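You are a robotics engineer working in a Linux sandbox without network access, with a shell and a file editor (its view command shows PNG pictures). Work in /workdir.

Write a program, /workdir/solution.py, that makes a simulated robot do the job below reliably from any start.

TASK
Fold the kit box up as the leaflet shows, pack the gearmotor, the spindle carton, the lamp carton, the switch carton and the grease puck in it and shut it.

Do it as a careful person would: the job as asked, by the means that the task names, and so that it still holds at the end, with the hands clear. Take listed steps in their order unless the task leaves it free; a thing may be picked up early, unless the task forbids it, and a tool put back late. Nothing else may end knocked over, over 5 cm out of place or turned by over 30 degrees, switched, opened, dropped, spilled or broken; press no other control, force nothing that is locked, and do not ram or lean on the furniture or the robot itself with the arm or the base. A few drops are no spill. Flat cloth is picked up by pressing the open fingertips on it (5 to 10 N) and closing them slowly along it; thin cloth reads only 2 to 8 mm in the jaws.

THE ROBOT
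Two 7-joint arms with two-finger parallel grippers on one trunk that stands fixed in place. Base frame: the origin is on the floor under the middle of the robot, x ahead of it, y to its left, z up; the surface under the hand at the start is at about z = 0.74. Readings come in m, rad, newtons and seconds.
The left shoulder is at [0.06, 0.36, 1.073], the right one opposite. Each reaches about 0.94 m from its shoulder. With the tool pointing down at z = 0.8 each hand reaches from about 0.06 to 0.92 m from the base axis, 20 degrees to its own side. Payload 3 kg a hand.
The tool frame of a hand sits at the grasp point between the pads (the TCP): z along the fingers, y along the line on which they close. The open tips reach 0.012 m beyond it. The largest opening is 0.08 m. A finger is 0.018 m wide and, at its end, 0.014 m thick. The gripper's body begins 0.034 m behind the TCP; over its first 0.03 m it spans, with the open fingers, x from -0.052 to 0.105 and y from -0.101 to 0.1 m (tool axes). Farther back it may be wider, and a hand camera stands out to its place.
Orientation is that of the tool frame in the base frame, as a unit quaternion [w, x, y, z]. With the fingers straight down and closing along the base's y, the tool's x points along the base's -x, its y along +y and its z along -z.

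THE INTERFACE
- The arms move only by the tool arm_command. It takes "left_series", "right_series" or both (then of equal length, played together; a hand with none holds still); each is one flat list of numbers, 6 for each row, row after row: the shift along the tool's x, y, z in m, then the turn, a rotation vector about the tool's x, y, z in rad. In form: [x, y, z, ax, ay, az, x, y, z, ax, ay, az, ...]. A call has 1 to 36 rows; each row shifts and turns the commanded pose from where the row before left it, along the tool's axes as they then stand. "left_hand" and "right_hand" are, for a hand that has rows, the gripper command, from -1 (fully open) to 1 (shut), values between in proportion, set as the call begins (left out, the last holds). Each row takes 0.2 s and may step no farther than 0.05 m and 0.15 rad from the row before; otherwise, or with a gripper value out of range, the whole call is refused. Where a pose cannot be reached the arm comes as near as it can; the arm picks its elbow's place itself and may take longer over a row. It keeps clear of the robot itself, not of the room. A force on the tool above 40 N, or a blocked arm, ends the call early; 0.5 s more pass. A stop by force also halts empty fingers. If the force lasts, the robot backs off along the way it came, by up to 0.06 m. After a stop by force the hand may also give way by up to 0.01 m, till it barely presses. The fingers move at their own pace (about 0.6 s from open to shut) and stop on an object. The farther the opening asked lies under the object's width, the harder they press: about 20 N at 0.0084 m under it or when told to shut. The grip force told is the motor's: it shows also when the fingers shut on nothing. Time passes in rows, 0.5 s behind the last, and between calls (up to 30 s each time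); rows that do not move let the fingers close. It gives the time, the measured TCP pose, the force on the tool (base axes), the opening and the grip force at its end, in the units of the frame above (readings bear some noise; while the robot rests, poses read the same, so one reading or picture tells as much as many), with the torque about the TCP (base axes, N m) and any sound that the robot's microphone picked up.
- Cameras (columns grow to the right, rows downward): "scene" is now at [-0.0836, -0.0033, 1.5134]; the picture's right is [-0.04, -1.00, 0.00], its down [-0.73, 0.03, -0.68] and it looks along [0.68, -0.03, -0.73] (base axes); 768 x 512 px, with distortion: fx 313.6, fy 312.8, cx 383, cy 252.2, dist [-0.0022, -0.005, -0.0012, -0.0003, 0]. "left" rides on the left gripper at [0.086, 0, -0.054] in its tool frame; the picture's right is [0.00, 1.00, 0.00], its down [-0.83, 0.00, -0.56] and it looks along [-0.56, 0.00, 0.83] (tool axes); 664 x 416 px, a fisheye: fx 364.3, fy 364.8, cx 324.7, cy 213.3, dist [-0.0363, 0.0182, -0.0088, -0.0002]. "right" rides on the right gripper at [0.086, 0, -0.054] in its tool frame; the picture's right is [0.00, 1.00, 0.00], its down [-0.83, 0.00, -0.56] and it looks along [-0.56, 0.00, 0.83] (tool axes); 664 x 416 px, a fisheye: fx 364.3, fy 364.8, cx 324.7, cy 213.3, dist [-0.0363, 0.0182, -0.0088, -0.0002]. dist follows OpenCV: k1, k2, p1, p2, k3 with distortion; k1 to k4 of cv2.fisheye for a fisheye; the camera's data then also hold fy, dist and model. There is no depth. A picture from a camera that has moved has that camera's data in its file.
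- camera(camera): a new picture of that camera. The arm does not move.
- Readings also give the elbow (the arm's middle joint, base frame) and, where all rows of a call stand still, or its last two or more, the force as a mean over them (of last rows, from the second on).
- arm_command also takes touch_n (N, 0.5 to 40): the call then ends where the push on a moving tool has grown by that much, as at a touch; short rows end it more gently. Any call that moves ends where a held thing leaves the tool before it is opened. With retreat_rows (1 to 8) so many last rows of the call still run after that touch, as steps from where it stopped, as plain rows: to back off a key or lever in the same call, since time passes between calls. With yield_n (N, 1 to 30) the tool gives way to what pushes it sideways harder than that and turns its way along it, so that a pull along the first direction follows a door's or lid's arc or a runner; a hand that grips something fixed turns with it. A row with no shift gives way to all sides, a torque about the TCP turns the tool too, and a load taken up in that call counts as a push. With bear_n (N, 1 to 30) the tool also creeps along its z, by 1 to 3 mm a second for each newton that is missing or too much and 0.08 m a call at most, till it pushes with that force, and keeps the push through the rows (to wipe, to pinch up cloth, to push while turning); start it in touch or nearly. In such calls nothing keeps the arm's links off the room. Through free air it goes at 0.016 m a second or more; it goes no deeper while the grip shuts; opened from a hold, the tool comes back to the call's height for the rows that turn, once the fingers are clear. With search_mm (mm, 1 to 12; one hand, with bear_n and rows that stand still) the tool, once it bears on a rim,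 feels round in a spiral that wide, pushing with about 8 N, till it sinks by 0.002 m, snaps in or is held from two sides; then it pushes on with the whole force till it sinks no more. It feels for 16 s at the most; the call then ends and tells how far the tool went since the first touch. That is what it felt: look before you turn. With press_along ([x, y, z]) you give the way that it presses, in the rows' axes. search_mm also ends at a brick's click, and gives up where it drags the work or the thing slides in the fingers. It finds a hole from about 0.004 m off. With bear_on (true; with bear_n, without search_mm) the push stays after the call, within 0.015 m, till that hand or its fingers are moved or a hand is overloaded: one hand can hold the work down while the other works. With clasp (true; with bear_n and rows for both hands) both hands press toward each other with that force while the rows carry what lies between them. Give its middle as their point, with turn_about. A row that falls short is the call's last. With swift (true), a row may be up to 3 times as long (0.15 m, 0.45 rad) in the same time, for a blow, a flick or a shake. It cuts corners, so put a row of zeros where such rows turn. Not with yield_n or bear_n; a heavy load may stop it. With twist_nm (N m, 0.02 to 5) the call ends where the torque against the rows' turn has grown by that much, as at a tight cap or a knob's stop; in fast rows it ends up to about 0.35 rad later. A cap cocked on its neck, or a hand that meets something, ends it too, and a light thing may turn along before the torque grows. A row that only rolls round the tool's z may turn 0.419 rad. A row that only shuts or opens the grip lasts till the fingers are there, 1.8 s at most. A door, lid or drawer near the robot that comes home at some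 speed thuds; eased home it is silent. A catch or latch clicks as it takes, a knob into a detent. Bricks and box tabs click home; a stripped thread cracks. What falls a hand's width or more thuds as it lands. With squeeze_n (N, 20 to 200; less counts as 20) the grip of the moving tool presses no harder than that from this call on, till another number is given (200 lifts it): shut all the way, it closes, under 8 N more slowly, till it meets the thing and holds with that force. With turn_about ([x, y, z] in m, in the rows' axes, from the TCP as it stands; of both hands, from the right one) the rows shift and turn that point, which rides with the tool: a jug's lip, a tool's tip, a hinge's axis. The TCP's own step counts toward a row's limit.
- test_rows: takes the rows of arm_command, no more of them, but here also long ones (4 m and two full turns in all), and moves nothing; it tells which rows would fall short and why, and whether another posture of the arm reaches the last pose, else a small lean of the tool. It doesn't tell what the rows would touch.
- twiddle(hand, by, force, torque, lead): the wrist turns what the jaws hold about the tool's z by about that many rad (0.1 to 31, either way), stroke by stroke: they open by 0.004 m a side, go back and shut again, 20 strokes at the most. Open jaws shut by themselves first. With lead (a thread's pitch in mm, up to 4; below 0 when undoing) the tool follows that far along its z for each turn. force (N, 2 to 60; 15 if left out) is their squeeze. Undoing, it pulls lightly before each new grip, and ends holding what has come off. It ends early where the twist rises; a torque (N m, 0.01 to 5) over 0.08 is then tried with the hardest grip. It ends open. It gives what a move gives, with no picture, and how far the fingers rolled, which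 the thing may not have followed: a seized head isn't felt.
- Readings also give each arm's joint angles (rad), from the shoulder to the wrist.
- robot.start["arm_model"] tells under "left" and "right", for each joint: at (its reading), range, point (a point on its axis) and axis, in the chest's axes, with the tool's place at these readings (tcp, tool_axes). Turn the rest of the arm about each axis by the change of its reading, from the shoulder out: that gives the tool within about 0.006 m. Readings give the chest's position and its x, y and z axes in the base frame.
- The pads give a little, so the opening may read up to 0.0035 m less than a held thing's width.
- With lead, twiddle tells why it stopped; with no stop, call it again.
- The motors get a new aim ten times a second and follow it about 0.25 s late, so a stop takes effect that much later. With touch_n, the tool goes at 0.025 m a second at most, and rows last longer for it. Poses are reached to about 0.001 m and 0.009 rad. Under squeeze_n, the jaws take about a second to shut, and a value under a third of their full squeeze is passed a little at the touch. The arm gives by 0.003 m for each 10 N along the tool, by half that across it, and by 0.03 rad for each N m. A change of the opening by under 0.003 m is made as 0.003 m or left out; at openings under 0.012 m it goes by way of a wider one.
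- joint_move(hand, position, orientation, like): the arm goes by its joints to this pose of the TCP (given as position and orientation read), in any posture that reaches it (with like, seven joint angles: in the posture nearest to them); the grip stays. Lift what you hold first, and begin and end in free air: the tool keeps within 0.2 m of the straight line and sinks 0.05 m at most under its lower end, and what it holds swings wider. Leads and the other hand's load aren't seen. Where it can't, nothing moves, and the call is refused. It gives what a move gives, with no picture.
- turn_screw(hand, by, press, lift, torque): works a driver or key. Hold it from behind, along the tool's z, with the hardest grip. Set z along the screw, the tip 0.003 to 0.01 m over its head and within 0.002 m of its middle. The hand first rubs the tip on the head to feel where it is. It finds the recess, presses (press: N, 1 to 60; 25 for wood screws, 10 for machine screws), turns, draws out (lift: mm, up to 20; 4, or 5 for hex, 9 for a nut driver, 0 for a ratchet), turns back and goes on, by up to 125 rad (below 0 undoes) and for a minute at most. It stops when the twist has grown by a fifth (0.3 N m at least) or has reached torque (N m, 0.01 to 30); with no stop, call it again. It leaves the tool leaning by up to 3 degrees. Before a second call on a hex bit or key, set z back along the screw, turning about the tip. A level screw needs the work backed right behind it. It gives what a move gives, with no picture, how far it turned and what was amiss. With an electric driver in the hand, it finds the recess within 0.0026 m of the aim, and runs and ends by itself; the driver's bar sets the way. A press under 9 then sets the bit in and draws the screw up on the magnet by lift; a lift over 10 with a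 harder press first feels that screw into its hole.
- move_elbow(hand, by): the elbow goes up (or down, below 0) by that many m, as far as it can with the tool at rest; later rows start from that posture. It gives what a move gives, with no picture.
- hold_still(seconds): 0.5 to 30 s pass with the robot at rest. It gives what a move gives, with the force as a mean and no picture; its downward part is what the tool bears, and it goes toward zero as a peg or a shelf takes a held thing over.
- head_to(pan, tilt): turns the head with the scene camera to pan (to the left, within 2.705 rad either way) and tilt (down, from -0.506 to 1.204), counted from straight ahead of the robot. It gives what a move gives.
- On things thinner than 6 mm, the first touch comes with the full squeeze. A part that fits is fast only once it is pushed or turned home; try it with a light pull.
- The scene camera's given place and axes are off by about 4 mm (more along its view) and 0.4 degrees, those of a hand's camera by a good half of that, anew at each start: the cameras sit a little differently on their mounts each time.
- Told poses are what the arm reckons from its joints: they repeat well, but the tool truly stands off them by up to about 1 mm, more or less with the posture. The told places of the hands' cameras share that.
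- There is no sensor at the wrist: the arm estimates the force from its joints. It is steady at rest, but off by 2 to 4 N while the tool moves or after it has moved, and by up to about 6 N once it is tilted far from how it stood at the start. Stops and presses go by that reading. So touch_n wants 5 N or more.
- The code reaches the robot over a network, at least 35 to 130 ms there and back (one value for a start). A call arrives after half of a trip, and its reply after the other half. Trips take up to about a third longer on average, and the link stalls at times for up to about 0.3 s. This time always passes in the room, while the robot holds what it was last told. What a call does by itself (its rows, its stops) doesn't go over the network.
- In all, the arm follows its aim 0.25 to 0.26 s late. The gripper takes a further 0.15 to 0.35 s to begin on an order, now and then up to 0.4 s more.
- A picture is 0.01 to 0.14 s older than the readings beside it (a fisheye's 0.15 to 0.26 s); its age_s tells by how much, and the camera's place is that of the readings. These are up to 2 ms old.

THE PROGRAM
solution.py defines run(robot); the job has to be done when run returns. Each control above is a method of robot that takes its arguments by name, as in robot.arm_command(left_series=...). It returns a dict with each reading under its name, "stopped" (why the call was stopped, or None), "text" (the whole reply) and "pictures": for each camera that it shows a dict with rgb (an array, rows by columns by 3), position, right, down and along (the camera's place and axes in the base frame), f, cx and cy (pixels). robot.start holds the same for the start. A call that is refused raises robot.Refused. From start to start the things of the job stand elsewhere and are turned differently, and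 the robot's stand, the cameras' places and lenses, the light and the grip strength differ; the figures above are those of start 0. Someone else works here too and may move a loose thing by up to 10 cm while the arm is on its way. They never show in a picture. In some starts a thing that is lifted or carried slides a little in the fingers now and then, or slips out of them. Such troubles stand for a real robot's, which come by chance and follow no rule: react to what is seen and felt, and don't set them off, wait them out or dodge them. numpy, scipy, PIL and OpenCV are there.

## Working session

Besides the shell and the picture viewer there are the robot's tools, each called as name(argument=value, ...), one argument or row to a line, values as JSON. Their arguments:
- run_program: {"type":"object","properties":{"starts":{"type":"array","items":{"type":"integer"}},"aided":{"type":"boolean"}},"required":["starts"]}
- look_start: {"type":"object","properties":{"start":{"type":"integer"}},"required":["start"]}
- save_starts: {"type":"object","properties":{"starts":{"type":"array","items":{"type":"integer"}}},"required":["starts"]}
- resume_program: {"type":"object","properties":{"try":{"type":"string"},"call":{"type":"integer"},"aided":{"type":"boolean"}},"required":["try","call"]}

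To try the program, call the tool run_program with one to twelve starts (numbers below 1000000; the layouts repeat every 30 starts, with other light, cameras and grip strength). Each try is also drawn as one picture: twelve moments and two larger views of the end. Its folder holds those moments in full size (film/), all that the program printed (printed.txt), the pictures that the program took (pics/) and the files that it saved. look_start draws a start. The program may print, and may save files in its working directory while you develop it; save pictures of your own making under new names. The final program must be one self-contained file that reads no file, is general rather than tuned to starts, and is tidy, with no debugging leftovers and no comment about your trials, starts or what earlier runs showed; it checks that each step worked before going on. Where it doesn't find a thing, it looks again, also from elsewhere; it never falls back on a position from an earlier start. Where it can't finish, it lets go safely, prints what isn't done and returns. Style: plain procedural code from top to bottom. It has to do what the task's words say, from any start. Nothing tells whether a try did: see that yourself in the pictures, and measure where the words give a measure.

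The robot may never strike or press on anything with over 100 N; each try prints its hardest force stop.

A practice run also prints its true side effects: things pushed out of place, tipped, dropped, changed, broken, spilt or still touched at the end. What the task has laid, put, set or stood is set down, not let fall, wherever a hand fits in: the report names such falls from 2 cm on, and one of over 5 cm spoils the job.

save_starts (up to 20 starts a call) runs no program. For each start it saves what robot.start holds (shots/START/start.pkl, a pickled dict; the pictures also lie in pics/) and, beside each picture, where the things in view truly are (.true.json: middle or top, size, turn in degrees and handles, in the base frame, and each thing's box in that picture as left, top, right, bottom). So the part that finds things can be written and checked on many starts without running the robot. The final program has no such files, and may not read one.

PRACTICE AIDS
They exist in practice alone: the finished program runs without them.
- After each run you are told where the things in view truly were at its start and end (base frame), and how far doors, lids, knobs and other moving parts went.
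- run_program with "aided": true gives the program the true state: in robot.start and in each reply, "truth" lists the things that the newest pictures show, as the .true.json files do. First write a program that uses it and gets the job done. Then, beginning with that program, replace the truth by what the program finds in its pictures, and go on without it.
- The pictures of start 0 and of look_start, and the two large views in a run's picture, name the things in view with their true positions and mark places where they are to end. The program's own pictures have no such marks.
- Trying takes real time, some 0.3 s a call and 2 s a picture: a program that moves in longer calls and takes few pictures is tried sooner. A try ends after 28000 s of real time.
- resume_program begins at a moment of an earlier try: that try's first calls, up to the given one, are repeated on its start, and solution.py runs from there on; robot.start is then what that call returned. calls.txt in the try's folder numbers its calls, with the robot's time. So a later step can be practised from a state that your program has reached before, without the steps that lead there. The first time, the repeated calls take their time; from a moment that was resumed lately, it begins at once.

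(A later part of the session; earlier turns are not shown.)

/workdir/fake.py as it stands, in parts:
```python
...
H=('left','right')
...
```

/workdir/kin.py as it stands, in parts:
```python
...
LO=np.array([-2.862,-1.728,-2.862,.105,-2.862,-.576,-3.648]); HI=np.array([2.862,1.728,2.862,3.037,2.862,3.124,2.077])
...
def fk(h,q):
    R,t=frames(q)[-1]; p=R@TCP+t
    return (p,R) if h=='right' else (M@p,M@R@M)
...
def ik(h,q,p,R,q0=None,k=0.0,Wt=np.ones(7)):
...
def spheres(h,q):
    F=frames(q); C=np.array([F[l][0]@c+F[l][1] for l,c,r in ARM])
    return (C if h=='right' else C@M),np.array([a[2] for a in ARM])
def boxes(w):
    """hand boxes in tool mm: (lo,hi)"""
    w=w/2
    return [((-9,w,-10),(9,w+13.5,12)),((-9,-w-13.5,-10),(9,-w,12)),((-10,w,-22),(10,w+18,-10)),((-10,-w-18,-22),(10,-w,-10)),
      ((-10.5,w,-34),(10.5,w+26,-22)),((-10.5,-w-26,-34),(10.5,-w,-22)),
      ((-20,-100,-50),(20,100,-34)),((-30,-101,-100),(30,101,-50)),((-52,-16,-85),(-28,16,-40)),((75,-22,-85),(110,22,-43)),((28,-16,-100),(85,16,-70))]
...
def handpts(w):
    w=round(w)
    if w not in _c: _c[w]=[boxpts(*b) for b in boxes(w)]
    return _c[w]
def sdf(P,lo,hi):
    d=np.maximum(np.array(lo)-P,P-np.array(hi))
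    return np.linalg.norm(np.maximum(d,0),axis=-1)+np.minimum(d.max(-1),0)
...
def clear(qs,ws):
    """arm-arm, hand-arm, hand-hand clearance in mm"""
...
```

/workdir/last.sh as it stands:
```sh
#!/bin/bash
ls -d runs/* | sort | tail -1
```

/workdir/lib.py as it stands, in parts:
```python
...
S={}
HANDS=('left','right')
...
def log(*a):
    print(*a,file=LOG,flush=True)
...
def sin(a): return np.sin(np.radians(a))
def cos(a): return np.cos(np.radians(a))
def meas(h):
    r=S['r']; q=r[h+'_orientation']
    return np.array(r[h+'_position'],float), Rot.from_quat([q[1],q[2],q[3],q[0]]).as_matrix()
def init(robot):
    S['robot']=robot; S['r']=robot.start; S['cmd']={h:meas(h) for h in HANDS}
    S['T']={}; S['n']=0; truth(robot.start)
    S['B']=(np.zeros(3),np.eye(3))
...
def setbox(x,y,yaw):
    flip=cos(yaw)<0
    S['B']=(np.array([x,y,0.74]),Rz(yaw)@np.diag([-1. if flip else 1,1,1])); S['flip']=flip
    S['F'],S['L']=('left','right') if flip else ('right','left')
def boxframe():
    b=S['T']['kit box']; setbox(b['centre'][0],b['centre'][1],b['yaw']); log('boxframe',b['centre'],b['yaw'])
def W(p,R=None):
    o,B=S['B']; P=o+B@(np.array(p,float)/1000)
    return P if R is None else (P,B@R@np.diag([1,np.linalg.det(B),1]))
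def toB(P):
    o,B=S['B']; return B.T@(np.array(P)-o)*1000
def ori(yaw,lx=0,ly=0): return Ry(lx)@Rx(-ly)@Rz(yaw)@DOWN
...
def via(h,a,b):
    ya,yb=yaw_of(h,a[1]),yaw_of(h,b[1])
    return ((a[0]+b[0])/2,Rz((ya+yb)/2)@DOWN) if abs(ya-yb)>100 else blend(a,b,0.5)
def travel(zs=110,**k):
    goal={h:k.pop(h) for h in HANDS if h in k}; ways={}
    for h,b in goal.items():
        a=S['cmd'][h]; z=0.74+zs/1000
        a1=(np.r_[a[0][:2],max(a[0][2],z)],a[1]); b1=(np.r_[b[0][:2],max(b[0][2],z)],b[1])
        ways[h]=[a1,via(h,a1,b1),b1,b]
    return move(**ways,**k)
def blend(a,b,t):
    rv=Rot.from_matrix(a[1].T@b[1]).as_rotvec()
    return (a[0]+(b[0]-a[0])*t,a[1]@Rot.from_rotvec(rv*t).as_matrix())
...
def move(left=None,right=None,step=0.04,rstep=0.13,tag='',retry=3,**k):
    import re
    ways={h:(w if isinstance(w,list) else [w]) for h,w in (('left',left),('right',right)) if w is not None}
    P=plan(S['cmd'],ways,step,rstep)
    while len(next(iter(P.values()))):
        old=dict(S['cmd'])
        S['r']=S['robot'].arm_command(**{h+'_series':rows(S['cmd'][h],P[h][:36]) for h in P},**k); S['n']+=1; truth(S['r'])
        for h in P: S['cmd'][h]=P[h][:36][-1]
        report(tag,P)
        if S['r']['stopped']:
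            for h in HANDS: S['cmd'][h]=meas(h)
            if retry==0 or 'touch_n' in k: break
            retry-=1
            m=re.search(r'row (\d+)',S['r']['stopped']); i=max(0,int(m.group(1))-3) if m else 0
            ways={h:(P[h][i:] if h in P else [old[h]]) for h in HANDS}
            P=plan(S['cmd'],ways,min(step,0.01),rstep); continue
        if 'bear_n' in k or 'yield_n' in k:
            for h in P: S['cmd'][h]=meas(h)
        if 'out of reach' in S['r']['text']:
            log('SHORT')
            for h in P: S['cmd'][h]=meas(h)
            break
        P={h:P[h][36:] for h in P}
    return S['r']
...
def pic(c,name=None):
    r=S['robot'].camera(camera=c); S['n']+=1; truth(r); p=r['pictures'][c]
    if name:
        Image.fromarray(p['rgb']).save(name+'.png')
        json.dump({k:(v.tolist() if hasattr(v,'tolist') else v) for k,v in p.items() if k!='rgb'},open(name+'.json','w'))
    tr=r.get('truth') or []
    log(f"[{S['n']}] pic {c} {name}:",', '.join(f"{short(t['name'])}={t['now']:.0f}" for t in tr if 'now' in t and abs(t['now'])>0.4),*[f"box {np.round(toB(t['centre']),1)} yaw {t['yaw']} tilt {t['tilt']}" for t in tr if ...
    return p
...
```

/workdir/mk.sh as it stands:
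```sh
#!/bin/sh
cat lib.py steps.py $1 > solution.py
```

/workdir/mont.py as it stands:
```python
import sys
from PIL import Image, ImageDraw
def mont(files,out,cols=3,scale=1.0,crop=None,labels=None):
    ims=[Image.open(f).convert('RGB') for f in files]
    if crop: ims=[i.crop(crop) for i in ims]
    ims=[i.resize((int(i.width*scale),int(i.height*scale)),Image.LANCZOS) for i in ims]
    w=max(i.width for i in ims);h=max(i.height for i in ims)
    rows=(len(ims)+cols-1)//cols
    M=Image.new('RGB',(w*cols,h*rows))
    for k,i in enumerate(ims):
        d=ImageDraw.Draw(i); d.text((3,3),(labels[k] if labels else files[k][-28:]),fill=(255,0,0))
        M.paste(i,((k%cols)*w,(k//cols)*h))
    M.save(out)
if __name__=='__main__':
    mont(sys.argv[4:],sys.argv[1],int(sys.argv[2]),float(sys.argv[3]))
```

```bash
cd /workdir; python3 - <<'EOF'
s=open('lib.py').read()
s=s.replace("    import re\n","    import re\n    S['tag']=tag or S.get('tag','')\n")
open('lib.py','w').write(s)
EOF
cat > steps.py <<'EOF'
UP=np.array([0,0,1.])
def grip(w): return 1-w/40
def vec(d): return np.array([cos(d),sin(d),0])
def corner(R,d,w=0):
    """the part of the fingertips (tool mm) that lies farthest along d (box axes)"""
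    V=np.array([[x,y*(w/2+13.5),12] for x in (-9,9) for y in (-1,1)]); s=V@(R.T@d)
    return V[s>s.max()-0.3].mean(0)
def at(point,R,local): return W(np.array(point,float)-R@local,R)
def where(h,local):
    p,R=meas(h); return toB(p+R@(local*[1,np.linalg.det(S['B'][1]),1])/1000)
def holder(x,y,R,w=0):
    c=corner(R,-UP,w)
    return dict(pose=lambda z,s=0:at(np.array([x,y,3.+z])+s,R,c),c=c,w=w)
def fold(p,h,H,d,hinge,L,across,R,to,R2=None,w=0,lift=55,radial=6,hold=8.5,stay=False,zs=100):
    """edge lift and push over; d: outward direction"""
    u=vec(d); v=np.array([0,across,0]) if abs(u[0])>.5 else np.array([across,0,0]); R2=R if R2 is None else R2
    c=corner(R,-UP-0.3*u,w); e=hinge+L
    if w: c[1]=np.sign(-(R.T@u)[1])*(w/2+13.5)
    P=lambda o,z,R=R:at(u*o+v+UP*z,R,c)
    travel(zs,**{p:P(e+5,8),h:H['pose'](6),p+'_hand':grip(w),h+'_hand':grip(H['w'])},tag='to edge')
    move(**{p:P(e+5,-1.2),h:H['pose'](-hold)},step=0.003,tag='hold')
    h0=where(h,H['c']); z0=where(p,c)[2]; zc=z0+0.7
    move(**{p:[P(e+5,zc+1),P(e+4,zc),P(e-radial*.9,zc)]},step=0.003,tag='catch')
    zc-=where(p,c)[2]-z0-0.4
    move(**{p:P(e-radial*2,zc)},step=0.003,tag='catch')
    q=where(p,c); o=q@u; sh=(where(h,H['c'])-h0)@u; dz=zc-q[2]; log('edge',round(o-e,1),'holder',round(sh,1),'z0',round(z0,1),'z',round(q[2],1),'dz',round(dz,1))
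    bite=o-(e-radial*2); hz=o-L
    def T(th):
        t=np.interp(th,[0,10],[0,2.6*48/L])
        return P(hz+(L-bite)*cos(th)-t*sin(th)-sh*(1-cos(th)),q[2]+dz*cos(th)+(L-bite*.8)*sin(th)+t*cos(th))
    move(**{p:[T(a) for a in np.arange(0,lift+1,5)]},step=0.005*L/48,tag='lift')
    pic(p)
    hz-=sh
    tau=np.degrees(np.arcsin(-R2[:,2]@u))
    def U(th,lead=None):
        n=-u*sin(th)+UP*cos(th); ev=u*cos(th)+UP*sin(th)
        t=np.interp(th,[25,55,110,150],[-3,4,4,2]) if lead is None else lead
        q=u*hz+v+UP*1.5+(t-1.5)*n+(L*ev-10*(u*sin(tau)+UP*cos(tau)) if th<90-tau else (L-10)*ev)
        return at(q,R2,c)
    rest=0.57*(lift-10)
    path=[P(hz+(L+7)*cos(lift),(L+7)*sin(lift)),P(hz+L+6,(L+4)*sin(lift),R2),P(hz+L+5,max(4,L*sin(rest)-12),R2)]
    move(**{p:path+[U(a) for a in list(np.arange(rest+5,to,7))+[to]]},step=0.01,tag='over')
    pic(p)
    if stay: return U
    rest=0.57*(to-10)
    move(**{p:[U(a,-1) for a in np.arange(to-10,rest-12,-10)]+[P(hz+L*cos(rest)+14,L+15,R2)]},step=0.01,tag='back')
    move(**{h:[H['pose'](4),H['pose'](20)]},step=0.01,tag='let go'); pic(p)
def sides():
    F,L=S['F'],S['L']
    fold(F,L,holder(-50,25,ori(0,-12,15)),0,96.5,48,-20,ori(0,-3,-15),141,ori(0,8,-15)); boxframe()
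    fold(L,F,holder(45,-25,ori(0,5,-15)),180,96.5,48,20,ori(0,3,15),141,ori(0,-20,15)); boxframe()
EOF
cat > e5.py <<'EOF'
def run(robot):
    init(robot); boxframe()
    sides()
EOF
./mk.sh e5.py; python3 fake.py 4 -v
```

```text
1 to edge aa 51 ha 47 hh 40 tab 28 lim 44 q6 7 err 0 
2 hold aa 57 ha 74 hh 48 tab 19 lim 64 q6 6 err 0 
3 catch aa 48 ha 66 hh 38 tab 19 lim 64 q6 6 err 0 
4 catch aa 42 ha 61 hh 32 tab 19 lim 64 q6 6 err 0 
5 lift aa 35 ha 44 hh 21 tab 19 lim 64 q6 6 err 0 
7 over aa 26 ha 16 hh -5 tab 19 lim 64 q6 6 err 0 BAD
9 back aa 30 ha 17 hh -1 tab 19 lim 64 q6 6 err 0 BAD
10 let go aa 77 ha 54 hh 37 tab 20 lim 64 q6 6 err 0 
12 to edge aa 34 ha 58 hh 29 tab 29 lim 72 q6 14 err 0 
13 hold aa 34 ha 60 hh 37 tab 21 lim 74 q6 16 err 0 
14 catch aa 26 ha 52 hh 28 tab 21 lim 74 q6 16 err 0 
15 catch aa 20 ha 47 hh 22 tab 21 lim 76 q6 18 err 0 
16 lift aa -3 ha 20 hh 15 tab 21 lim 77 q6 19 err 0 BAD
18 over aa 1 ha 22 hh -4 tab 15 lim 39 q6 6 err 0 BAD
20 back aa 23 ha 32 hh -1 tab 21 lim 48 q6 6 err 0 BAD
21 let go aa 57 ha 55 hh 31 tab 21 lim 51 q6 6 err 0 
calls 22 time 42
```

```bash
cd /workdir; cat geo.py; cat > blank.py <<'EOF'
import numpy as np
from scipy.spatial.transform import Rotation as Rot
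from matplotlib_free import inside
EOF
cat > blank.py <<'EOF'
import numpy as np, cv2
from scipy.spatial.transform import Rotation as Rot
def mir(p): return [(-x,y) for x,y in p]
side=[(96.5,-98),(144.5,-98),(144.5,98),(96.5,98)]
fe=[(98.5,-98.2),(143,-98.2),(143,-137),(132,-157),(98.5,-157)]
be=[(98.5,98.2),(143,98.2),(143,133),(132,152.5),(98.5,152.5)]
wing=[(92,155),(110,161),(124,176),(132,199),(132,325),(125,336),(92,336)]
# name: parent, point on hinge, outward direction, outline
PAN={'base':(None,None,None,[(-96.5,-101.5),(96.5,-101.5),(96.5,101.5),(-96.5,101.5)]),
'S+':('base',(96.5,0),(1,0),side),'S-':('base',(-96.5,0),(-1,0),mir(side)),
'F+':('S+',(0,-98.2),(0,-1),fe),'F-':('S-',(0,-98.2),(0,-1),mir(fe)),'B+':('S+',(0,98.2),(0,1),be),'B-':('S-',(0,98.2),(0,1),mir(be)),
'front':('base',(0,-101.5),(0,-1),[(-96.5,-101.5),(96.5,-101.5),(96.5,-149.6),(-96.5,-149.6)]),
'top':('front',(0,-149.6),(0,-1),[(-92,-149.6),(92,-149.6),(92,-156.5),(-92,-156.5)]),
'inner':('top',(0,-156.5),(0,-1),[(-90,-156.5),(90,-156.5),(90,-203.7),(-90,-203.7)]),
'back':('base',(0,101.5),(0,1),[(-96.5,101.5),(96.5,101.5),(96.5,149.5),(-96.5,149.5)]),
'lid':('back',(0,149.5),(0,1),[(-92,149.5),(92,149.5),(92,342.5),(-92,342.5)]),
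'W+':('lid',(92,0),(1,0),wing),'W-':('lid',(-92,0),(-1,0),mir(wing)),
'flap':('lid',(0,342.5),(0,1),[(-88,342.5),(88,342.5),(76,382.5),(-76,382.5)])}
def tf(name,A):
    par,p,d,_=PAN[name]
    if par is None: return np.eye(3),np.zeros(3)
    R,t=tf(par,A); p=np.r_[p,1.5]; r=Rot.from_rotvec(np.cross(np.r_[d,0],[0,0,1])*np.radians(A.get(name,0))).as_matrix()
    return R@r,t+R@(p-r@p)
_p={}
def pts(name,d=6):
    if name not in _p:
        o=np.array(PAN[name][3],float); P=[]
        for a,b in zip(o,np.roll(o,-1,0)): P+=list(np.linspace(a,b,int(np.linalg.norm(b-a)/d)+2))
        lo,hi=o.min(0),o.max(0)
        P+=[(x,y) for x in np.arange(lo[0],hi[0],14) for y in np.arange(lo[1],hi[1],14) if cv2.pointPolygonTest(o.astype(np.float32),(x,y),False)>0]
        _p[name]=np.c_[P,np.full(len(P),1.5)]
    return _p[name]
def cloud(A,names=None):
    out=[]
    for n in names or PAN:
        R,t=tf(n,A); out.append(pts(n)@R.T+t)
    return np.vstack(out)
EOF
cat > opt.py <<'EOF'
import numpy as np,os,sys
os.makedirs('/tmp/dry',exist_ok=True); sys.path.insert(0,'/workdir'); os.chdir('/tmp/dry')
from kin import *
import blank
exec(open('/workdir/lib.py').read()); exec(open('/workdir/steps.py').read())
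Q0=np.array([0.2,0.2,0.1,2.1,0,0.8,0.3])
def solve(h,P,q=None):
    if q is None:
        q=Q0.copy(); a=fk(h,q); m=via(h,a,P)
        for t in (blend(a,m,.5),m,blend(m,P,.5)): q,e=ik(h,q,*t)
    return ik(h,q,*P)
def score(seq,ws,places,v=False):
    """seq: function -> list of ({hand:pose},angles); returns worst margins"""
    m=np.full(6,999.)
    for i,pl in enumerate(places):
        setbox(*pl); q={h:None for h in HANDS}
        for poses,A in seq():
            e=0
            for h in HANDS: q[h],ee=solve(h,poses[h],q[h]); e=max(e,ee)
            aa=spheres('left',q['left']),spheres('right',q['right'])
            if i==0:
                c=clear(q,ws); X=S['B'][0]+blank.cloud(A)@S['B'][1].T/1000; pb=999; tab=999
                for h in HANDS:
                    Lc=(X-poses[h][0])@poses[h][1]*1000; pb=min(pb,min(sdf(Lc,*b).min() for b in boxes(ws[h])[6:])-1.5)
                    tab=min(tab,((np.vstack(handpts(ws[h])[6:])/1000@poses[h][1].T+poses[h][0])[:,2].min()-.74)*1000)
            else:
                (A_,ra),(B_,rb)=aa; c=((np.linalg.norm(A_[:,None]-B_[None],axis=2)-ra[:,None]-rb[None]).min()*1000,999,999); pb=tab=999
            lim=min(np.minimum(q[h]-LO,HI-q[h]).min() for h in HANDS)*100-e*1e4*(e>1e-3)
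            m=np.minimum(m,np.r_[c,pb,tab,lim])
    return m
NEED=np.array([40,25,18,8,12,20.])
def search(f,x0,sig,lo,hi,n=300,pen=lambda x:0):
    rng=np.random.default_rng(0); x=np.array(x0,float); val=lambda m,x:np.minimum(m-NEED,6).min()+0.05*np.minimum(m-NEED,10).sum()-pen(x)
    m=f(x); b=val(m,x)
    for i in range(n):
        y=np.clip(x+np.array(sig)*rng.normal(size=len(x))*(rng.random(len(x))<.5)*(1-.8*i/n),lo,hi); mm=f(y); vv=val(mm,y)
        if vv>b: x,b,m=y,vv,mm
    print(np.round(x),'aa ha hh panel table lim',np.round(m)); return x
PL=[(0.55,-0.11,0),(0.46,-0.11,0),(0.64,-0.11,0)]
EOF
cat > o1.py <<'EOF'
exec(open('/workdir/opt.py').read())
def mk(far,yawp0,yawh0):
    d=0 if far else 180; u=vec(d); p,h=('right','left') if far else ('left','right'); sg=-1 if far else 1
    def f(x):
        hx,dy,hyaw,hlx,hly,ly,lx2,pyaw=x
        def seq():
            H=holder(-hx*u[0],-sg*dy/2,ori(yawh0+hyaw,-u[0]*hlx,-sg*hly)); out=[]
            for th in (0,55,100,141):
                R=ori(yawp0+pyaw,u[0]*(-3 if th<60 else lx2),sg*ly); c=corner(R,-UP-.3*u); r=44 if th<60 else 38
                A={'S+':th} if far else {'S+':78,'S-':th}
                out.append(({p:at(u*(96.5+r*cos(th))+[0,sg*dy/2,r*sin(th)+1],R,c),h:H['pose'](0)},A))
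            return out
        return score(seq,{'left':0,'right':0},PL)
    return f
pen=lambda x:0.05*x[1]+0.05*x[5]+0.03*abs(x[7])+0.02*x[0]
for far,a,b in eval(sys.argv[1]):
    print(far,a,b,end=' ')
    search(mk(far,a,b),[50,45,0,12,15,15,10,0],[8,8,15,4,4,4,5,8],[20,0,-60,-15,0,0,-5,-25],[70,70,60,30,25,20,25,25],150,pen)
EOF
(python3 o1.py "[(1,0,0),(1,180,0)]" & python3 o1.py "[(0,0,0),(0,0,180)]" > /tmp/o2.txt; wait; cat /tmp/o2.txt) 2>&1
```

```text
import json,numpy as np,collections
acc=collections.defaultdict(list)
for s in range(30):
    T={}
    for c in ('scene','left','right'):
        for t in json.load(open(f'shots/{s}/pics/000_{c}.true.json'))['things']: T[t['name']]=t
    b=T['kit box']; a=np.radians(b['yaw']); R=np.array([[np.cos(a),-np.sin(a),0],[np.sin(a),np.cos(a),0],[0,0,1]]); c=np.array(b['centre']); c[2]=0.74
    for n,t in T.items():
        if 'pivot' in t:
            acc[n].append(np.r_[R.T@(t['centre']-c),R.T@(t['pivot']-c),R.T@t['axis'],R.T@(np.array(t['handles'][0])-c) if 'handles' in t else [0,0,0]])
        if n=='kit box inside': acc[n].append(np.r_[R.T@(t['top']-c),np.zeros(9)])
np.set_printoptions(precision=1,suppress=True,linewidth=200)
for n,v in sorted(acc.items()):
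    m=np.mean(v,0); print(f'{n:26s}',len(v),'c',m[:3]*1e3,'piv',m[3:6]*1e3,'ax',m[6:9],'h',m[9:]*1e3)
1 0 0 [ 66.  26. -32.  17.  10.  15.  16.  18.] aa ha hh panel table lim [51. 54. 29. 19. 21. 53.]
1 180 0 [ 58.  24. -10.  15.  18.  11.  11.  -1.] aa ha hh panel table lim [48. 67. 55. 18. 20. 38.]
0 0 0 [49. 55. -0.  9. 23. 20. 14. -4.] aa ha hh panel table lim [63. 61. 17.  5. 10. 33.]
0 0 180 [49. 41. -5. 17. 16. 12. 14.  1.] aa ha hh panel table lim [49. 70. 51. 16. 20. 53.]
```

```bash
cd /workdir; sed -i 's/R=ori(yawp0+pyaw,/R=ori(yawp0+pyaw*(th>60),/' o1.py; sed -i 's/,150,pen)/,260,pen)/' o1.py; (python3 o1.py "[(1,0,0)]" & python3 o1.py "[(0,0,180)]" > /tmp/o2.txt; wait; cat /tmp/o2.txt) 2>&1
```

```text
1 0 0 [ 59.  30. -30.  18.   9.  15.  14.  22.] aa ha hh panel table lim [49. 57. 32. 18. 20. 54.]
0 0 180 [52. 36. -3. 17. 15. 13. 14.  0.] aa ha hh panel table lim [49. 75. 53. 16. 21. 51.]
```

```bash
cd /workdir; python3 - <<'EOF'
s=open('steps.py').read()
s=s[:s.index('def sides')]
s+='''def sides():
    F,L=S['F'],S['L']
    fold(F,L,holder(-59,15,ori(-30,-18,9)),0,96.5,48,-15,ori(0,-3,-15),141,ori(20,14,-15)); boxframe()
    fold(L,F,holder(52,-18,ori(180,17,-15)),180,96.5,48,18,ori(0,3,13),141,ori(0,-14,13)); boxframe()
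def ear(p,sx,sy,w=50,r=32,gap=10):
    R=ori(-90*sy); hinge=np.array([sx*101,sy*98.2,0])
    def A(f,z=39):
        e=np.array([-sx*sin(f),sy*cos(f),0]); n=np.array([-sx*cos(f),-sy*sin(f),0])
        return W(hinge+r*e-(6.75*abs(cos(f))+9*abs(sin(f)))*n+[sx*(w/2+6.75),0,z],R)
    travel(90,**{p:A(-22),p+'_hand':grip(w)},tag='to ear')
    last=A(132); end=toB(last[0]); end[0]=sx*96.5
    move(**{p:[A(f) for f in range(-12,133,12)]},step=0.008,tag='sweep'); pic(p)
    move(**{p:[W(end,R)],p+'_hand':grip(gap)},tag='pinch'); pic(p)
    move(**{p:[last]*2+[A(f) for f in (120,105,90,75,60)]+[A(60,90)],p+'_hand':grip(w)},step=0.015,tag='off'); pic(p)
def ears():
    F,L=S['F'],S['L']
    for p,h,sy,H in ((L,F,1,holder(0,-90,ori(0),80)),(F,L,-1,holder(0,105,ori(0),80))):
        travel(90,**{h:H['pose'](6),p:W([0,sy*190,100],ori(-90*sy)),h+'_hand':-1},tag='to hold')
        move(**{h:H['pose'](-7)},step=0.004,tag='hold')
        for sx in (1,-1): ear(p,sx,sy)
        move(**{h:[H['pose'](4),H['pose'](20)]},step=0.01,tag='let go'); pic('scene'); boxframe()
'''
open('steps.py','w').write(s)
EOF
cat > e5.py <<'EOF'
def run(robot):
    init(robot); boxframe()
    sides()
    ears()
EOF
./mk.sh e5.py; python3 fake.py 4
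```

```text
12 to edge aa -1 ha 56 hh 35 tab 26 lim 76 q6 19 err 0 BAD
calls 58 time 100
```

```bash
cd /workdir; python3 - <<'EOF'
s=open('lib.py').read()
s=s.replace("        ways[h]=[a1,via(h,a1,b1),b1,b]\n","        m=via(h,a1,b1); m=(m[0]+[0,(0.06 if h=='left' else -0.06)*(len(goal)>1),0],m[1])\n        ways[h]=[a1,m,b1,b]\n")
open('lib.py','w').write(s)
EOF
./mk.sh e5.py; python3 fake.py 4
```

```text
calls 58 time 100
```

run_program(
  starts=[4],
  aided=true,
)

```text
start 4: the program ran to its end; ended at 115 s after 61 calls; force stops 2, the hardest at 40 N; side effects: none; picture: runs/030_start4/film.png
truly, at the start (base frame, m): kit box middle [0.568, -0.111, 0.741], turned 3.0 degrees; gearmotor middle [0.458, 0.394, 0.756], turned -148.0 degrees; kit box inside top [0.568, -0.11, 0.743], turned 3.0 degrees; spindle carton middle [0.526, -0.386, 0.757], turned -97.0 degrees; lamp carton middle [0.575, -0.473, 0.756], turned -122.0 degrees; switch carton middle [0.801, -0.406, 0.751], turned 125.0 degrees; grease puck middle [0.662, 0.34, 0.755], turned 50.0 degrees; kit box left front ear middle [0.453, -0.244, 0.741], turned to -0.0 degrees (shut 90.0, open 0.0); kit box inner wall middle [0.576, -0.291, 0.741], turned to 0.0 degrees (shut 90.0, open 0.0); kit box wall top middle [0.575, -0.264, 0.741], turned to 0.0 degrees (shut 90.0, open 0.0); kit box front wall middle [0.574, -0.237, 0.741], turned to -0.0 degrees (shut 90.0, open 0.0); kit box left back ear middle [0.441, 0.008, 0.741], turned to 0.0 degrees (shut 90.0, open 0.0); kit box left lid wing middle [0.445, 0.133, 0.741], turned to 0.0 degrees (shut 90.0, open 0.0); kit box left side middle [0.447, -0.117, 0.741], turned to 0.0 degrees (shut 90.0, open 0.0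); kit box back wall middle [0.562, 0.014, 0.741], turned to -0.0 degrees (shut 90.0, open 0.0); kit box lid middle [0.556, 0.135, 0.741], turned to 0.0 degrees (shut 90.0, open 0.0)
truly, at the end (base frame, m): kit box middle [0.538, -0.119, 0.741], turned 9.0 degrees; gearmotor middle [0.458, 0.394, 0.756], turned -148.0 degrees; kit box inside top [0.538, -0.117, 0.743], turned 9.0 degrees; spindle carton middle [0.53, -0.393, 0.757], turned -92.0 degrees; lamp carton middle [0.575, -0.473, 0.756], turned -122.0 degrees; switch carton middle [0.801, -0.406, 0.751], turned 125.0 degrees; grease puck middle [0.662, 0.34, 0.755], turned 50.0 degrees; kit box back wall middle [0.517, 0.005, 0.742], turned to 0.0 degrees (shut 90.0, open 0.0); kit box left front ear middle [0.458, -0.261, 0.765], turned to 7.7 degrees (shut 90.0, open 0.0); kit box right back ear middle [0.618, 0.021, 0.765], turned to 6.7 degrees (shut 90.0, open 0.0); kit box left back ear middle [0.413, -0.013, 0.763], turned to -0.9 degrees (shut 90.0, open 0.0); kit box right side middle [0.641, -0.102, 0.764], turned to 69.8 degrees (shut 90.0, open 0.0); kit box left side middle [0.433, -0.136, 0.764], turned to 66.9 degrees (shut 90.0, open 0.0); kit box wall top middle [0.563, -0.27, 0.742], turned to 0.6 degrees (shut 90.0, open 0.0); kit box inner wall middle [0.567, -0.297, 0.742], turned to 1.0 degrees (shut 90.0, open 0.0); kit box front wall middle [0.558, -0.243, 0.742], turned to 0.0 degrees (shut 90.0, open 0.0)
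truly, parts that move: kit box left front ear turns from 90 (shut) to 0 (open) degrees: -0 at the start, -0 to 19.2 on the way, 7.7 at the end; kit box inner wall turns from 90 (shut) to 0 (open) degrees: 0 at the start, 0 to 1.1 on the way, 1 at the end; kit box wall top turns from 90 (shut) to 0 (open) degrees: 0 at the start, 0 to 1.1 on the way, 0.6 at the end; kit box front wall turns from 90 (shut) to 0 (open) degrees: -0 at the start, -0 to 0.1 on the way, 0 at the end; kit box left back ear turns from 90 (shut) to 0 (open) degrees: 0 at the start, -1 to 0.1 on the way, -0.9 at the end; kit box left lid wing turns from 90 (shut) to 0 (open) degrees: 0 at the start, 0 to 0.1 on the way, 0.1 at the end; kit box left side turns from 90 (shut) to 0 (open) degrees: 0 at the start, 0 to 132.2 on the way, 66.9 at the end; kit box back wall turns from 90 (shut) to 0 (open) degrees: -0 at the start, -0 to 0.1 on the way, 0 at the end
```

```bash
cd /workdir; cut -c1-230 $(./last.sh)/log.txt
```

```text
boxframe [0.568, -0.111, 0.741] 3.0
[1] to edge t=4.6 l: p=[-48.4  23.2  24. ] e=[ 0.1 -0.8  0.3] a=0.3 F=[ 0  0 -1] w=0.0 r: p=[157.5  -5.3  23.7] e=[-0.2 -0.2  0.2] a=0.1 F=[1 1 2] w=0.0 
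[2] hold t=6.2 l: p=[-48.4  22.1  17.5] e=[ 0.1 -1.9  8.3] a=0.5 F=[ 0  3 14] w=0.0 r: p=[157.4  -5.1  15.2] e=[-0.3 -0.1  0.9] a=0.2 F=[1 2 2] w=0.0 
[3] catch t=8.0 r: p=[151.1  -6.3  17.7] e=[ 3.8 -1.2  1.8] a=0.7 F=[10  2  1] w=0.0 
[4] catch t=9.3 r: p=[147.1  -8.   17.2] e=[ 6.4 -2.9  3.3] a=1.0 F=[17 -2  0] w=0.0 
edge -5.3 holder -2.5 z0 -0.3 z 1.6 dz -3.1
[5] lift t=12.8 r: p=[126.   -7.7  54.9] e=[ 3.9 -2.6  3.2] a=0.7 F=[10 -2  4] w=0.0 
[6] pic right None: RS=55 box [-5.2 -2.7  1. ] yaw 2.0 tilt 0
[7] over t=19.2 r: p=[74.4 -2.4 42.6] e=[3.3 0.5 3.6] a=0.4 F=[ 5 -1  5] w=0.0 
[8] pic right None: RS=136, RBE=-2, RFE=-2 box [-4.2 -2.8  1. ] yaw 2.0 tilt 0
[9] back t=22.2 r: p=[127.8  -2.4  77.7] e=[-0.2  0.5  0.4] a=0.1 F=[1 2 0] w=0.0 
[10] let go t=24.4 l: p=[-48.2  24.1  37.1] e=[ 0.3  0.1 -0.6] a=0.2 F=[ 0  1 -1] w=0.0 
[11] pic right None: RS=70, RBE=-1, RFE=-1 box [-3.2 -2.8  1. ] yaw 2.0 tilt 0
boxframe [0.565, -0.114, 0.741] 2.0
[12] to edge t=30.7 l: p=[-157.7    7.5   23.8] e=[-0.  -0.   0.6] a=0.3 F=[0 0 0] w=0.0 r: p=[48.3 -7.9 25.1] e=[ 0.5  0.2 -1. ] a=0.2 F=[2 1 0] w=0.0 
[13] hold t=32.4 l: p=[-158.5    7.2   15.3] e=[-0.8 -0.3  1.3] a=0.4 F=[-2  1  3] w=0.0 r: p=[48.6 -7.8 16.7] e=[0.8 0.3 5.1] a=0.5 F=[-5 -1 15] w=0.0 
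[14] catch t=34.4 l: p=[-150.5    7.2   16.3] e=[-3.2 -0.4  0.2] a=0.4 F=[-7  2  1] w=0.0 
[15] catch t=35.6 l: p=[-147.4    6.2   16.1] e=[-6.7 -1.3  0.6] a=0.5 F=[-15   2   5] w=0.0 
edge -5.3 holder -3.9 z0 0.2 z 0.9 dz -0.6
[16] lift t=39.1 l: p=[-127.1    7.4   51.3] e=[-4.5 -0.1 -0.9] a=0.5 F=[-10   3   2] w=0.0 
[17] pic left None: LS=48, RS=70, RFE=-1, RBE=-1 box [ 8.  -0.3  1. ] yaw 1.0 tilt 0
[18] over t=45.3 l: p=[-77.6   5.9  40.5] e=[-0.4 -1.6  3.7] a=0.3 F=[-1  1  6] w=0.0 
[19] pic left None: LS=132, RS=70, RFE=-1, RBE=-1 box [8.  0.7 1. ] yaw 2.0 tilt 0
[20] back t=48.2 l: p=[-134.5    6.9   75.1] e=[-0.5 -0.6 -0. ] a=0.2 F=[ 1 -1 -2] w=0.0 
[21] let go t=49.7 r: p=[47.9 -8.2 39.6] e=[ 0.1 -0.1 -0.5] a=0.3 F=[ 2  2 -1] w=0.0 
[22] pic left None: LS=67, RS=70, RFE=-1, RBE=-1 box [5.  0.8 1. ] yaw 1.0 tilt 0
boxframe [0.57, -0.113, 0.741] 1.0
[23] to hold t=56.2 l: p=[ -1.4 189.9  99.4] e=[-1.4 -0.1 -0.6] a=0.2 F=[-1  1 -1] w=0.0 r: p=[  0.7 -89.7  21. ] e=[0.7 0.3 0. ] a=0.3 F=[2 2 2] w=79.9 
[24] hold t=57.8 r: p=[  0.5 -89.8  14.8] e=[0.5 0.2 6.8] a=0.3 F=[-7 -1 18] w=79.9 
[25] to ear t=60.8 l: p=[152.1 124.6  39.2] e=[-1.6  0.3  0.2] a=0.2 F=[1 0 0] w=49.8 
[26] sweep t=64.4 l: p=[104.9 108.3  42.5] e=[ 3.4 23.2  3.5] a=1.6 F=[-1  0  0] w=49.8 STOP stopped in row 14 (right hand): the force on the tool passed its limit at 40 N (the readin 
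[27] sweep t=65.8 l: p=[103.7  85.8  41.5] e=[2.2 0.7 2.5] a=0.1 F=[2 4 6] w=49.8 r: p=[  1.9 -93.8  14.9] e=[ 1.9 -3.8  6.9] a=0.2 F=[ 0 -5 16] w=79.9 
[28] pic left None: RBE=13, WT=1, RS=85, RFE=-1, LS=66 box [-28.6 -33.5   1. ] yaw 5.0 tilt 0
[29] pinch t=67.3 l: p=[97.3 84.6 38.5] e=[ 0.8 -0.5 -0.5] a=0.5 F=[ 1  0 -1] w=9.6 
[30] pic left None: RBE=8, WT=1, RS=70, RFE=-1, LS=66 box [-28.6 -33.5   1. ] yaw 5.0 tilt 0
[31] off t=70.3 l: p=[111.1 123.4  89.7] e=[ 0.4 -0.5 -0.3] a=0.5 F=[ 1  0 -1] w=49.5 
[32] pic left None: RBE=7, WT=1, RS=70, RFE=-1, LS=66 box [-29.6 -32.5   1. ] yaw 6.0 tilt 0
[33] to ear t=73.3 l: p=[-152.5  122.2   37.8] e=[ 1.2 -2.1 -1.2] a=0.5 F=[-1  0  0] w=49.5 
[34] sweep t=76.8 l: p=[-100.7   83.2   38.3] e=[ 0.8 -1.9 -0.7] a=0.6 F=[0 1 0] w=49.5 
[35] pic left None: LBE=-1, RS=70, WT=1, RFE=-1 box [-28.7 -38.5   1. ] yaw 8.0 tilt 0
[36] pinch t=78.2 l: p=[-95.4  83.2  38.9] e=[ 1.1 -1.9 -0.1] a=0.5 F=[0 1 0] w=10.6 
[37] pic left None: LBE=-1, RS=70, WT=1, RFE=-1 box [-28.7 -38.5   1. ] yaw 8.0 tilt 0
[38] off t=81.2 l: p=[-109.8  122.    89.5] e=[ 0.8 -1.8 -0.5] a=0.5 F=[ 0  0 -2] w=50.5 
[39] pic left None: LBE=-1, RS=70, WT=1, RFE=-1 box [-28.7 -38.5   1. ] yaw 8.0 tilt 0
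[40] let go t=82.8 r: p=[ -0.5 -91.4  35. ] e=[-0.5 -1.4  0. ] a=0.7 F=[1 0 1] w=79.9 
[41] pic scene None: LBE=-1, RS=70, WT=1, RFE=-1 box [-28.7 -37.5   1. ] yaw 8.0 tilt 0
boxframe [0.542, -0.151, 0.741] 8.0
[42] to hold t=87.3 l: p=[  1.1 103.2  20.4] e=[ 1.1 -1.8 -0.6] a=0.6 F=[ 1  0 -1] w=79.9 r: p=[   0.7 -192.6   98.1] e=[ 0.7 -2.6 -1.9] a=0.5 F=[1 0 2] w=79.9 
[43] hold t=88.8 l: p=[  1.5 102.7  15.3] e=[ 1.5 -2.3  7.3] a=0.5 F=[-4  5 15] w=79.9 
[44] to ear t=91.6 r: p=[ 154.1 -125.1   38.3] e=[ 0.4 -0.8 -0.7] a=0.5 F=[3 2 1] w=50.2 
[45] sweep t=95.0 r: p=[ 103.2 -112.    42.4] e=[  1.8 -26.8   3.4] a=1.3 F=[1 1 0] w=50.2 STOP stopped in row 14 (left hand): the force on the tool passed its limit at 40 N (the reading 
[46] sweep t=96.4 l: p=[  1.9 107.   15.2] e=[1.9 2.  7.2] a=0.4 F=[-3  9 15] w=79.9 r: p=[102.  -92.   44.1] e=[ 0.5 -6.9  5.1] a=0.7 F=[ -1 -14  15] w=50.2 
[47] pic right None: RFE=84, RBE=7, RS=73, LBE=-1, WT=1, LS=67, IW=1 box [-20.4  27.1   1. ] yaw 3.0 tilt 0
[48] pinch t=97.9 r: p=[ 96.5 -88.4  39.7] e=[ 0.  -3.3  0.7] a=0.3 F=[ 0 -7  3] w=10.2 
[49] pic right None: RFE=90, RBE=7, RS=60, LBE=-1, WT=1, IW=1, LS=67 box [-17.5  26.7   1. ] yaw 5.0 tilt 0
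[50] off t=101.0 r: p=[ 110.8 -123.6   90.2] e=[0.2 0.3 0.2] a=0.4 F=[0 2 1] w=50.2 
[51] pic right None: RFE=47, RBE=7, RS=70, LBE=-1, LS=67, WT=1, IW=1 box [-17.5  26.7   1. ] yaw 5.0 tilt 0
[52] to ear t=104.1 r: p=[-153.3 -122.4   39.7] e=[0.3 1.9 0.7] a=0.3 F=[0 1 1] w=50.2 
[53] sweep t=107.6 r: p=[-101.3  -83.2   39.5] e=[0.2 1.9 0.5] a=0.3 F=[-1 -1  1] w=50.5 
[54] pic right None: LFE=19, WT=1, RBE=7, IW=1, LS=80, RS=70, LBE=-1 box [-18.4  26.8   1. ] yaw 5.0 tilt 0
[55] pinch t=109.5 r: p=[-97.6 -85.4  39.1] e=[-1.1 -0.3  0.1] a=0.8 F=[1 2 0] w=10.2 STOP stopped in row 1 (right hand): the held thing left the tool; the commanded pose is now the 
[56] pinch t=110.3 l: p=[  4.  105.1  15.1] e=[4.  0.1 7.1] a=0.3 F=[ 4  3 12] w=79.9 r: p=[-96.6 -84.9  39.3] e=[-0.1  0.2  0.3] a=0.3 F=[ 1 -1  0] w=9.2 
[57] pic right None: LFE=7, RBE=7, LS=78, WT=1, LBE=-1, RS=70, IW=1 box [ 1.5 32.1  1. ] yaw 9.0 tilt 0
[58] off t=113.4 r: p=[-110.7 -123.6   90. ] e=[-0.1  0.3  0. ] a=0.3 F=[1 0 0] w=49.5 
[59] pic right None: LFE=8, RBE=7, LBE=-1, RS=70, LS=67, WT=1, IW=1 box [ 1.5 32.1  1. ] yaw 9.0 tilt 0
[60] let go t=115.0 l: p=[  0.  105.1  34. ] e=[ 0.   0.1 -1. ] a=0.2 F=[ 0  0 -1] w=79.9 
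[61] pic scene None: LFE=8, RBE=7, LBE=-1, RS=70, LS=67, WT=1, IW=1 box [ 0.5 32.2  1. ] yaw 9.0 tilt 0
boxframe [0.538, -0.119, 0.741] 9.0
```

```bash
cd /workdir; R=$(./last.sh); grep -n -i "stop" $R/calls.txt | cut -c1-400; python3 -c "
from mont import mont
R='$R/pics/'
mont([R+x+'.png' for x in ('008_right','019_left','028_left','047_right','049_right','054_right')],'v/a.png',2,1.0)
"
```

```text
Traceback (most recent call last):
  File "<string>", line 4, in <module>
    mont([R+x+'.png' for x in ('008_right','019_left','028_left','047_right','049_right','054_right')],'v/a.png',2,1.0)
    ~~~~^^^^^^^^^^^^^^^^^^^^^^^^^^^^^^^^^^^^^^^^^^^^^^^^^^^^^^^^^^^^^^^^^^^^^^^^^^^^^^^^^^^^^^^^^^^^^^^^^^^^^^^^^^^^^^^
  File "/workdir/mont.py", line 4, in mont
    ims=[Image.open(f).convert('RGB') for f in files]
         ~~~~~~~~~~^^^
FileNotFoundError: [Errno 2] No such file or directory: 'runs/030_start4/pics/019_left.png'
```

View /workdir/v/a.png

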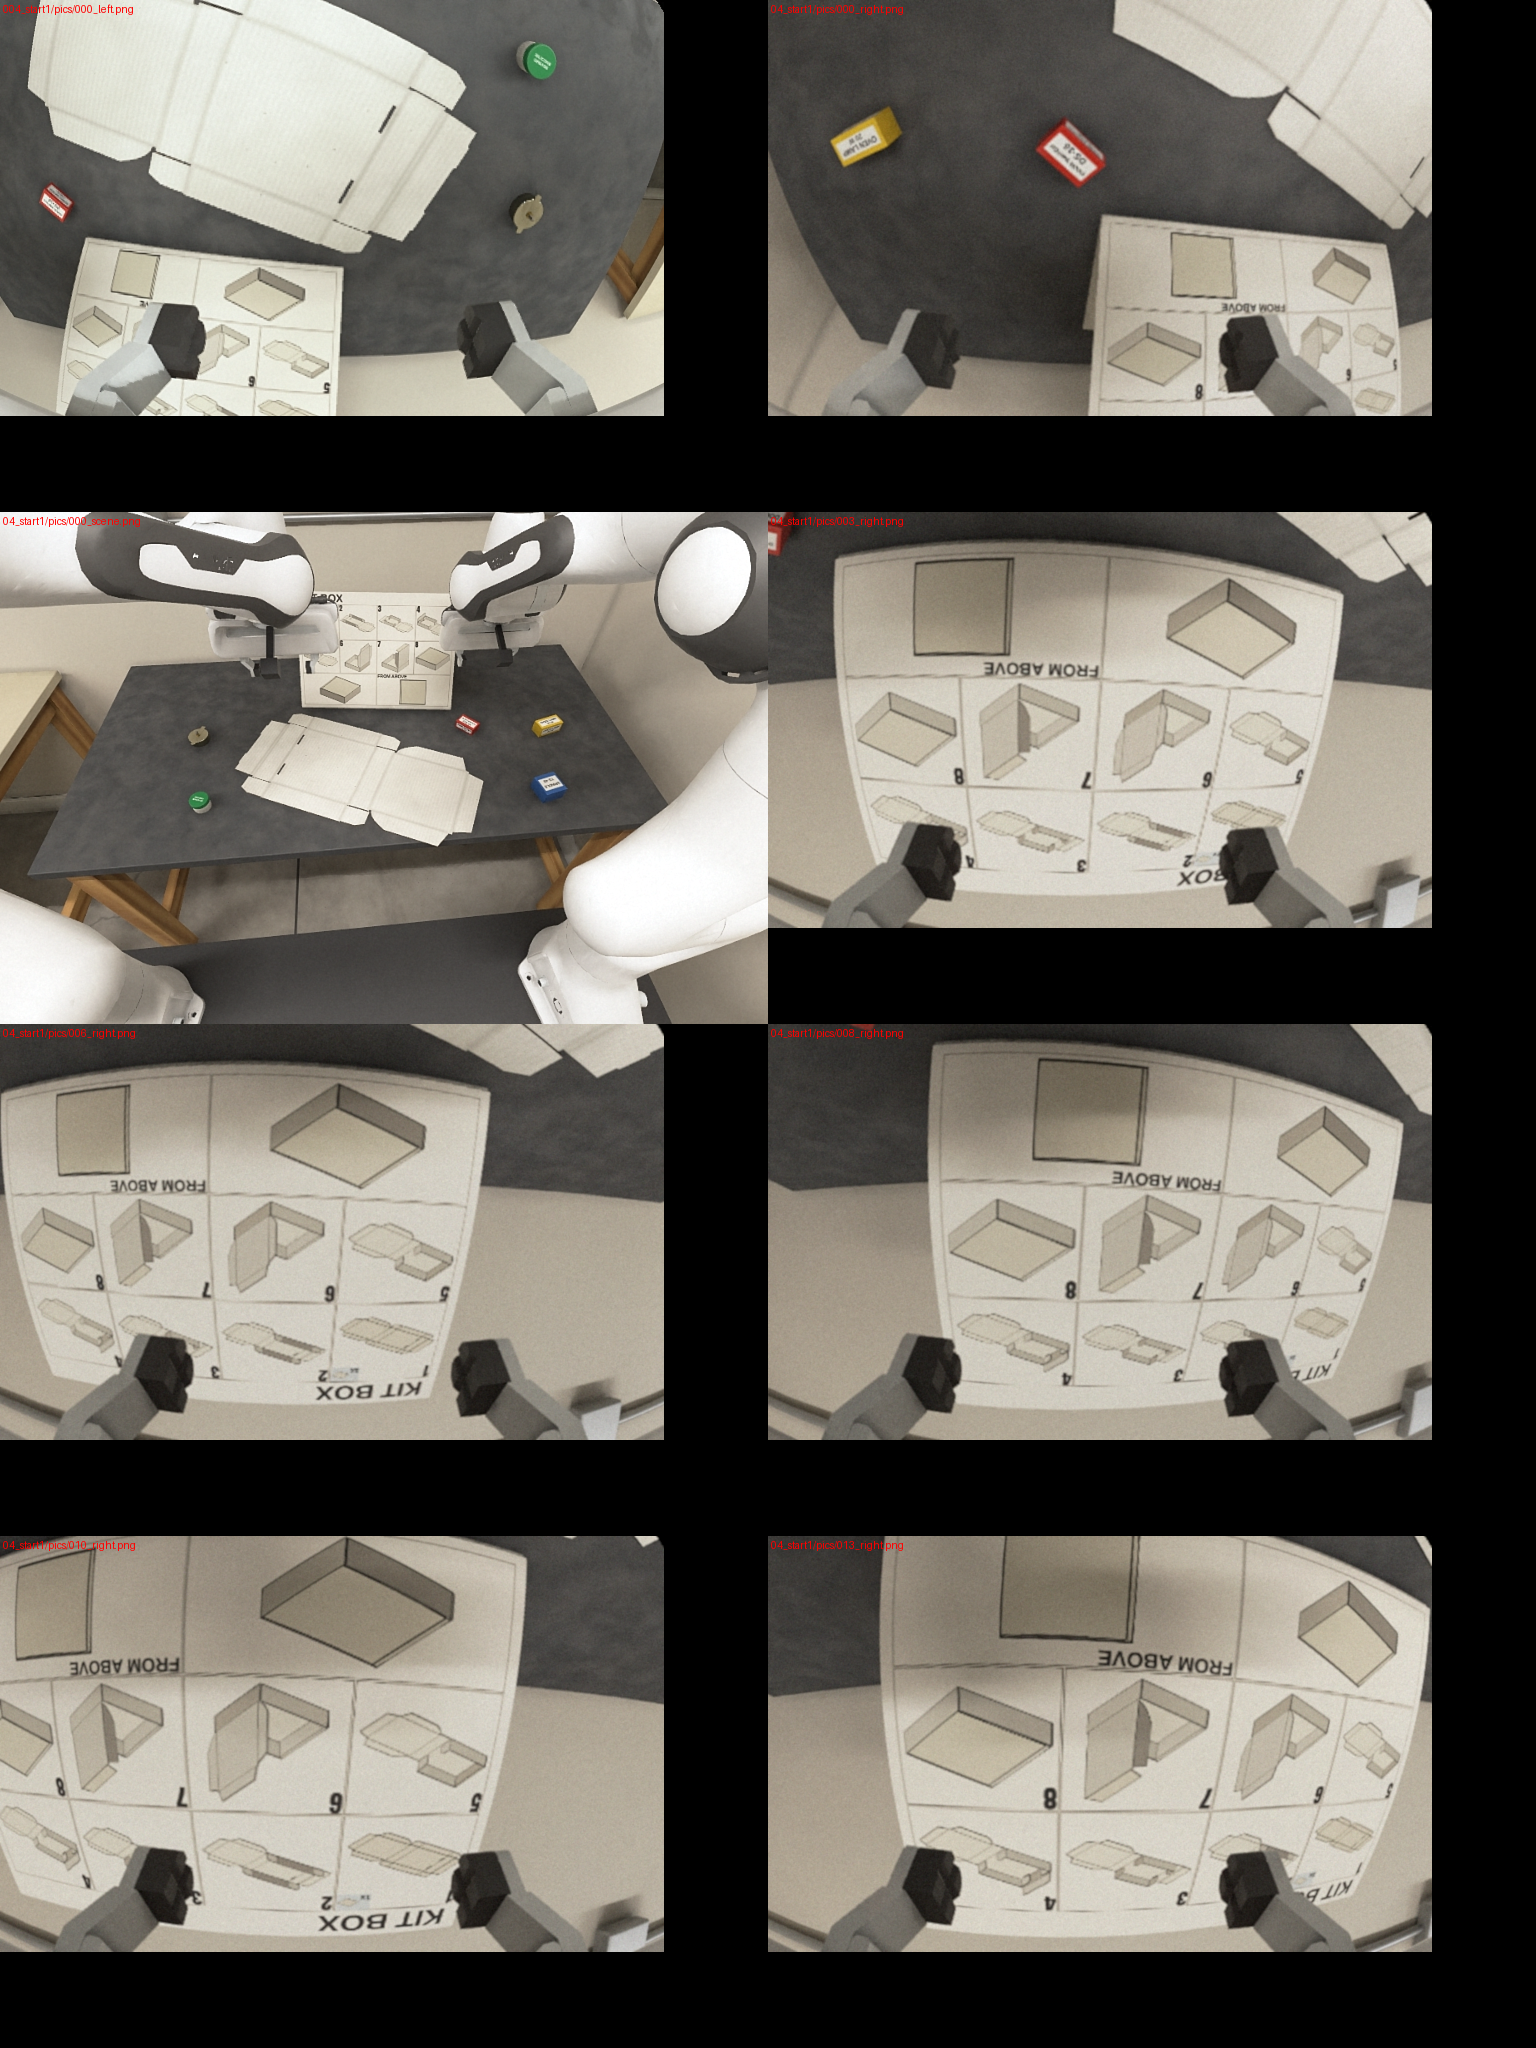

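```bash
cd /workdir; cat > m.py <<'EOF'
import sys,glob,os
from mont import mont
# usage: m.py cols scale name1 name2 ... (call numbers or saved names; last run or R=dir)
R=os.environ.get('R') or sorted(glob.glob('/workdir/runs/*'))[-1]
f=[]
for a in sys.argv[3:]:
    g=sorted(glob.glob(f'{R}/pics/{int(a):03d}_*.png')) if a.isdigit() else sorted(glob.glob(f'{R}/{a}.png'))
    if not g: print('missing',a)
    f+=g
if os.path.exists('/workdir/v/a.png'): os.remove('/workdir/v/a.png')
mont(f,'/workdir/v/a.png',int(sys.argv[1]),float(sys.argv[2]))
EOF
ls runs/030_start4/pics | grep png | tr '\n' ' '; sed -n 24,28p runs/030_start4/calls.txt | cut -c1-300
```

```text
000_left.png 000_right.png 000_scene.png 008_right.png 011_right.png 015_right.png 023_left.png 026_left.png 029_left.png 037_left.png 039_left.png 042_left.png 046_left.png 048_left.png 050_left.png 053_scene.png 061_right.png 063_right.png 066_right.png 070_right.png 073_right.png 076_right.png 078_scene.png 24 57.8 s arm_command
25 60.8 s arm_command
26 64.4 s arm_command
27 65.8 s arm_command
28 66.0 s camera
```

```bash
cd /workdir; python3 m.py 2 0.9 11 37 61 63; python3 - <<'EOF'
s=open('/workdir/lib.py').read()
s=s.replace("    if name:\n        Image","    name=name or f\"p{S['n']}\"\n    if not S.get('dry'):\n        Image").replace("pic {c} {name}:","pic {c}:")
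open('/workdir/lib.py','w').write(s)
s=open('/workdir/m.py').read()
s=s.replace("f'{R}/pics/{int(a):03d}_*.png'","f'{R}/p{int(a)}.png'")
open('/workdir/m.py','w').write(s)
EOF
```

```text
(no output)
```

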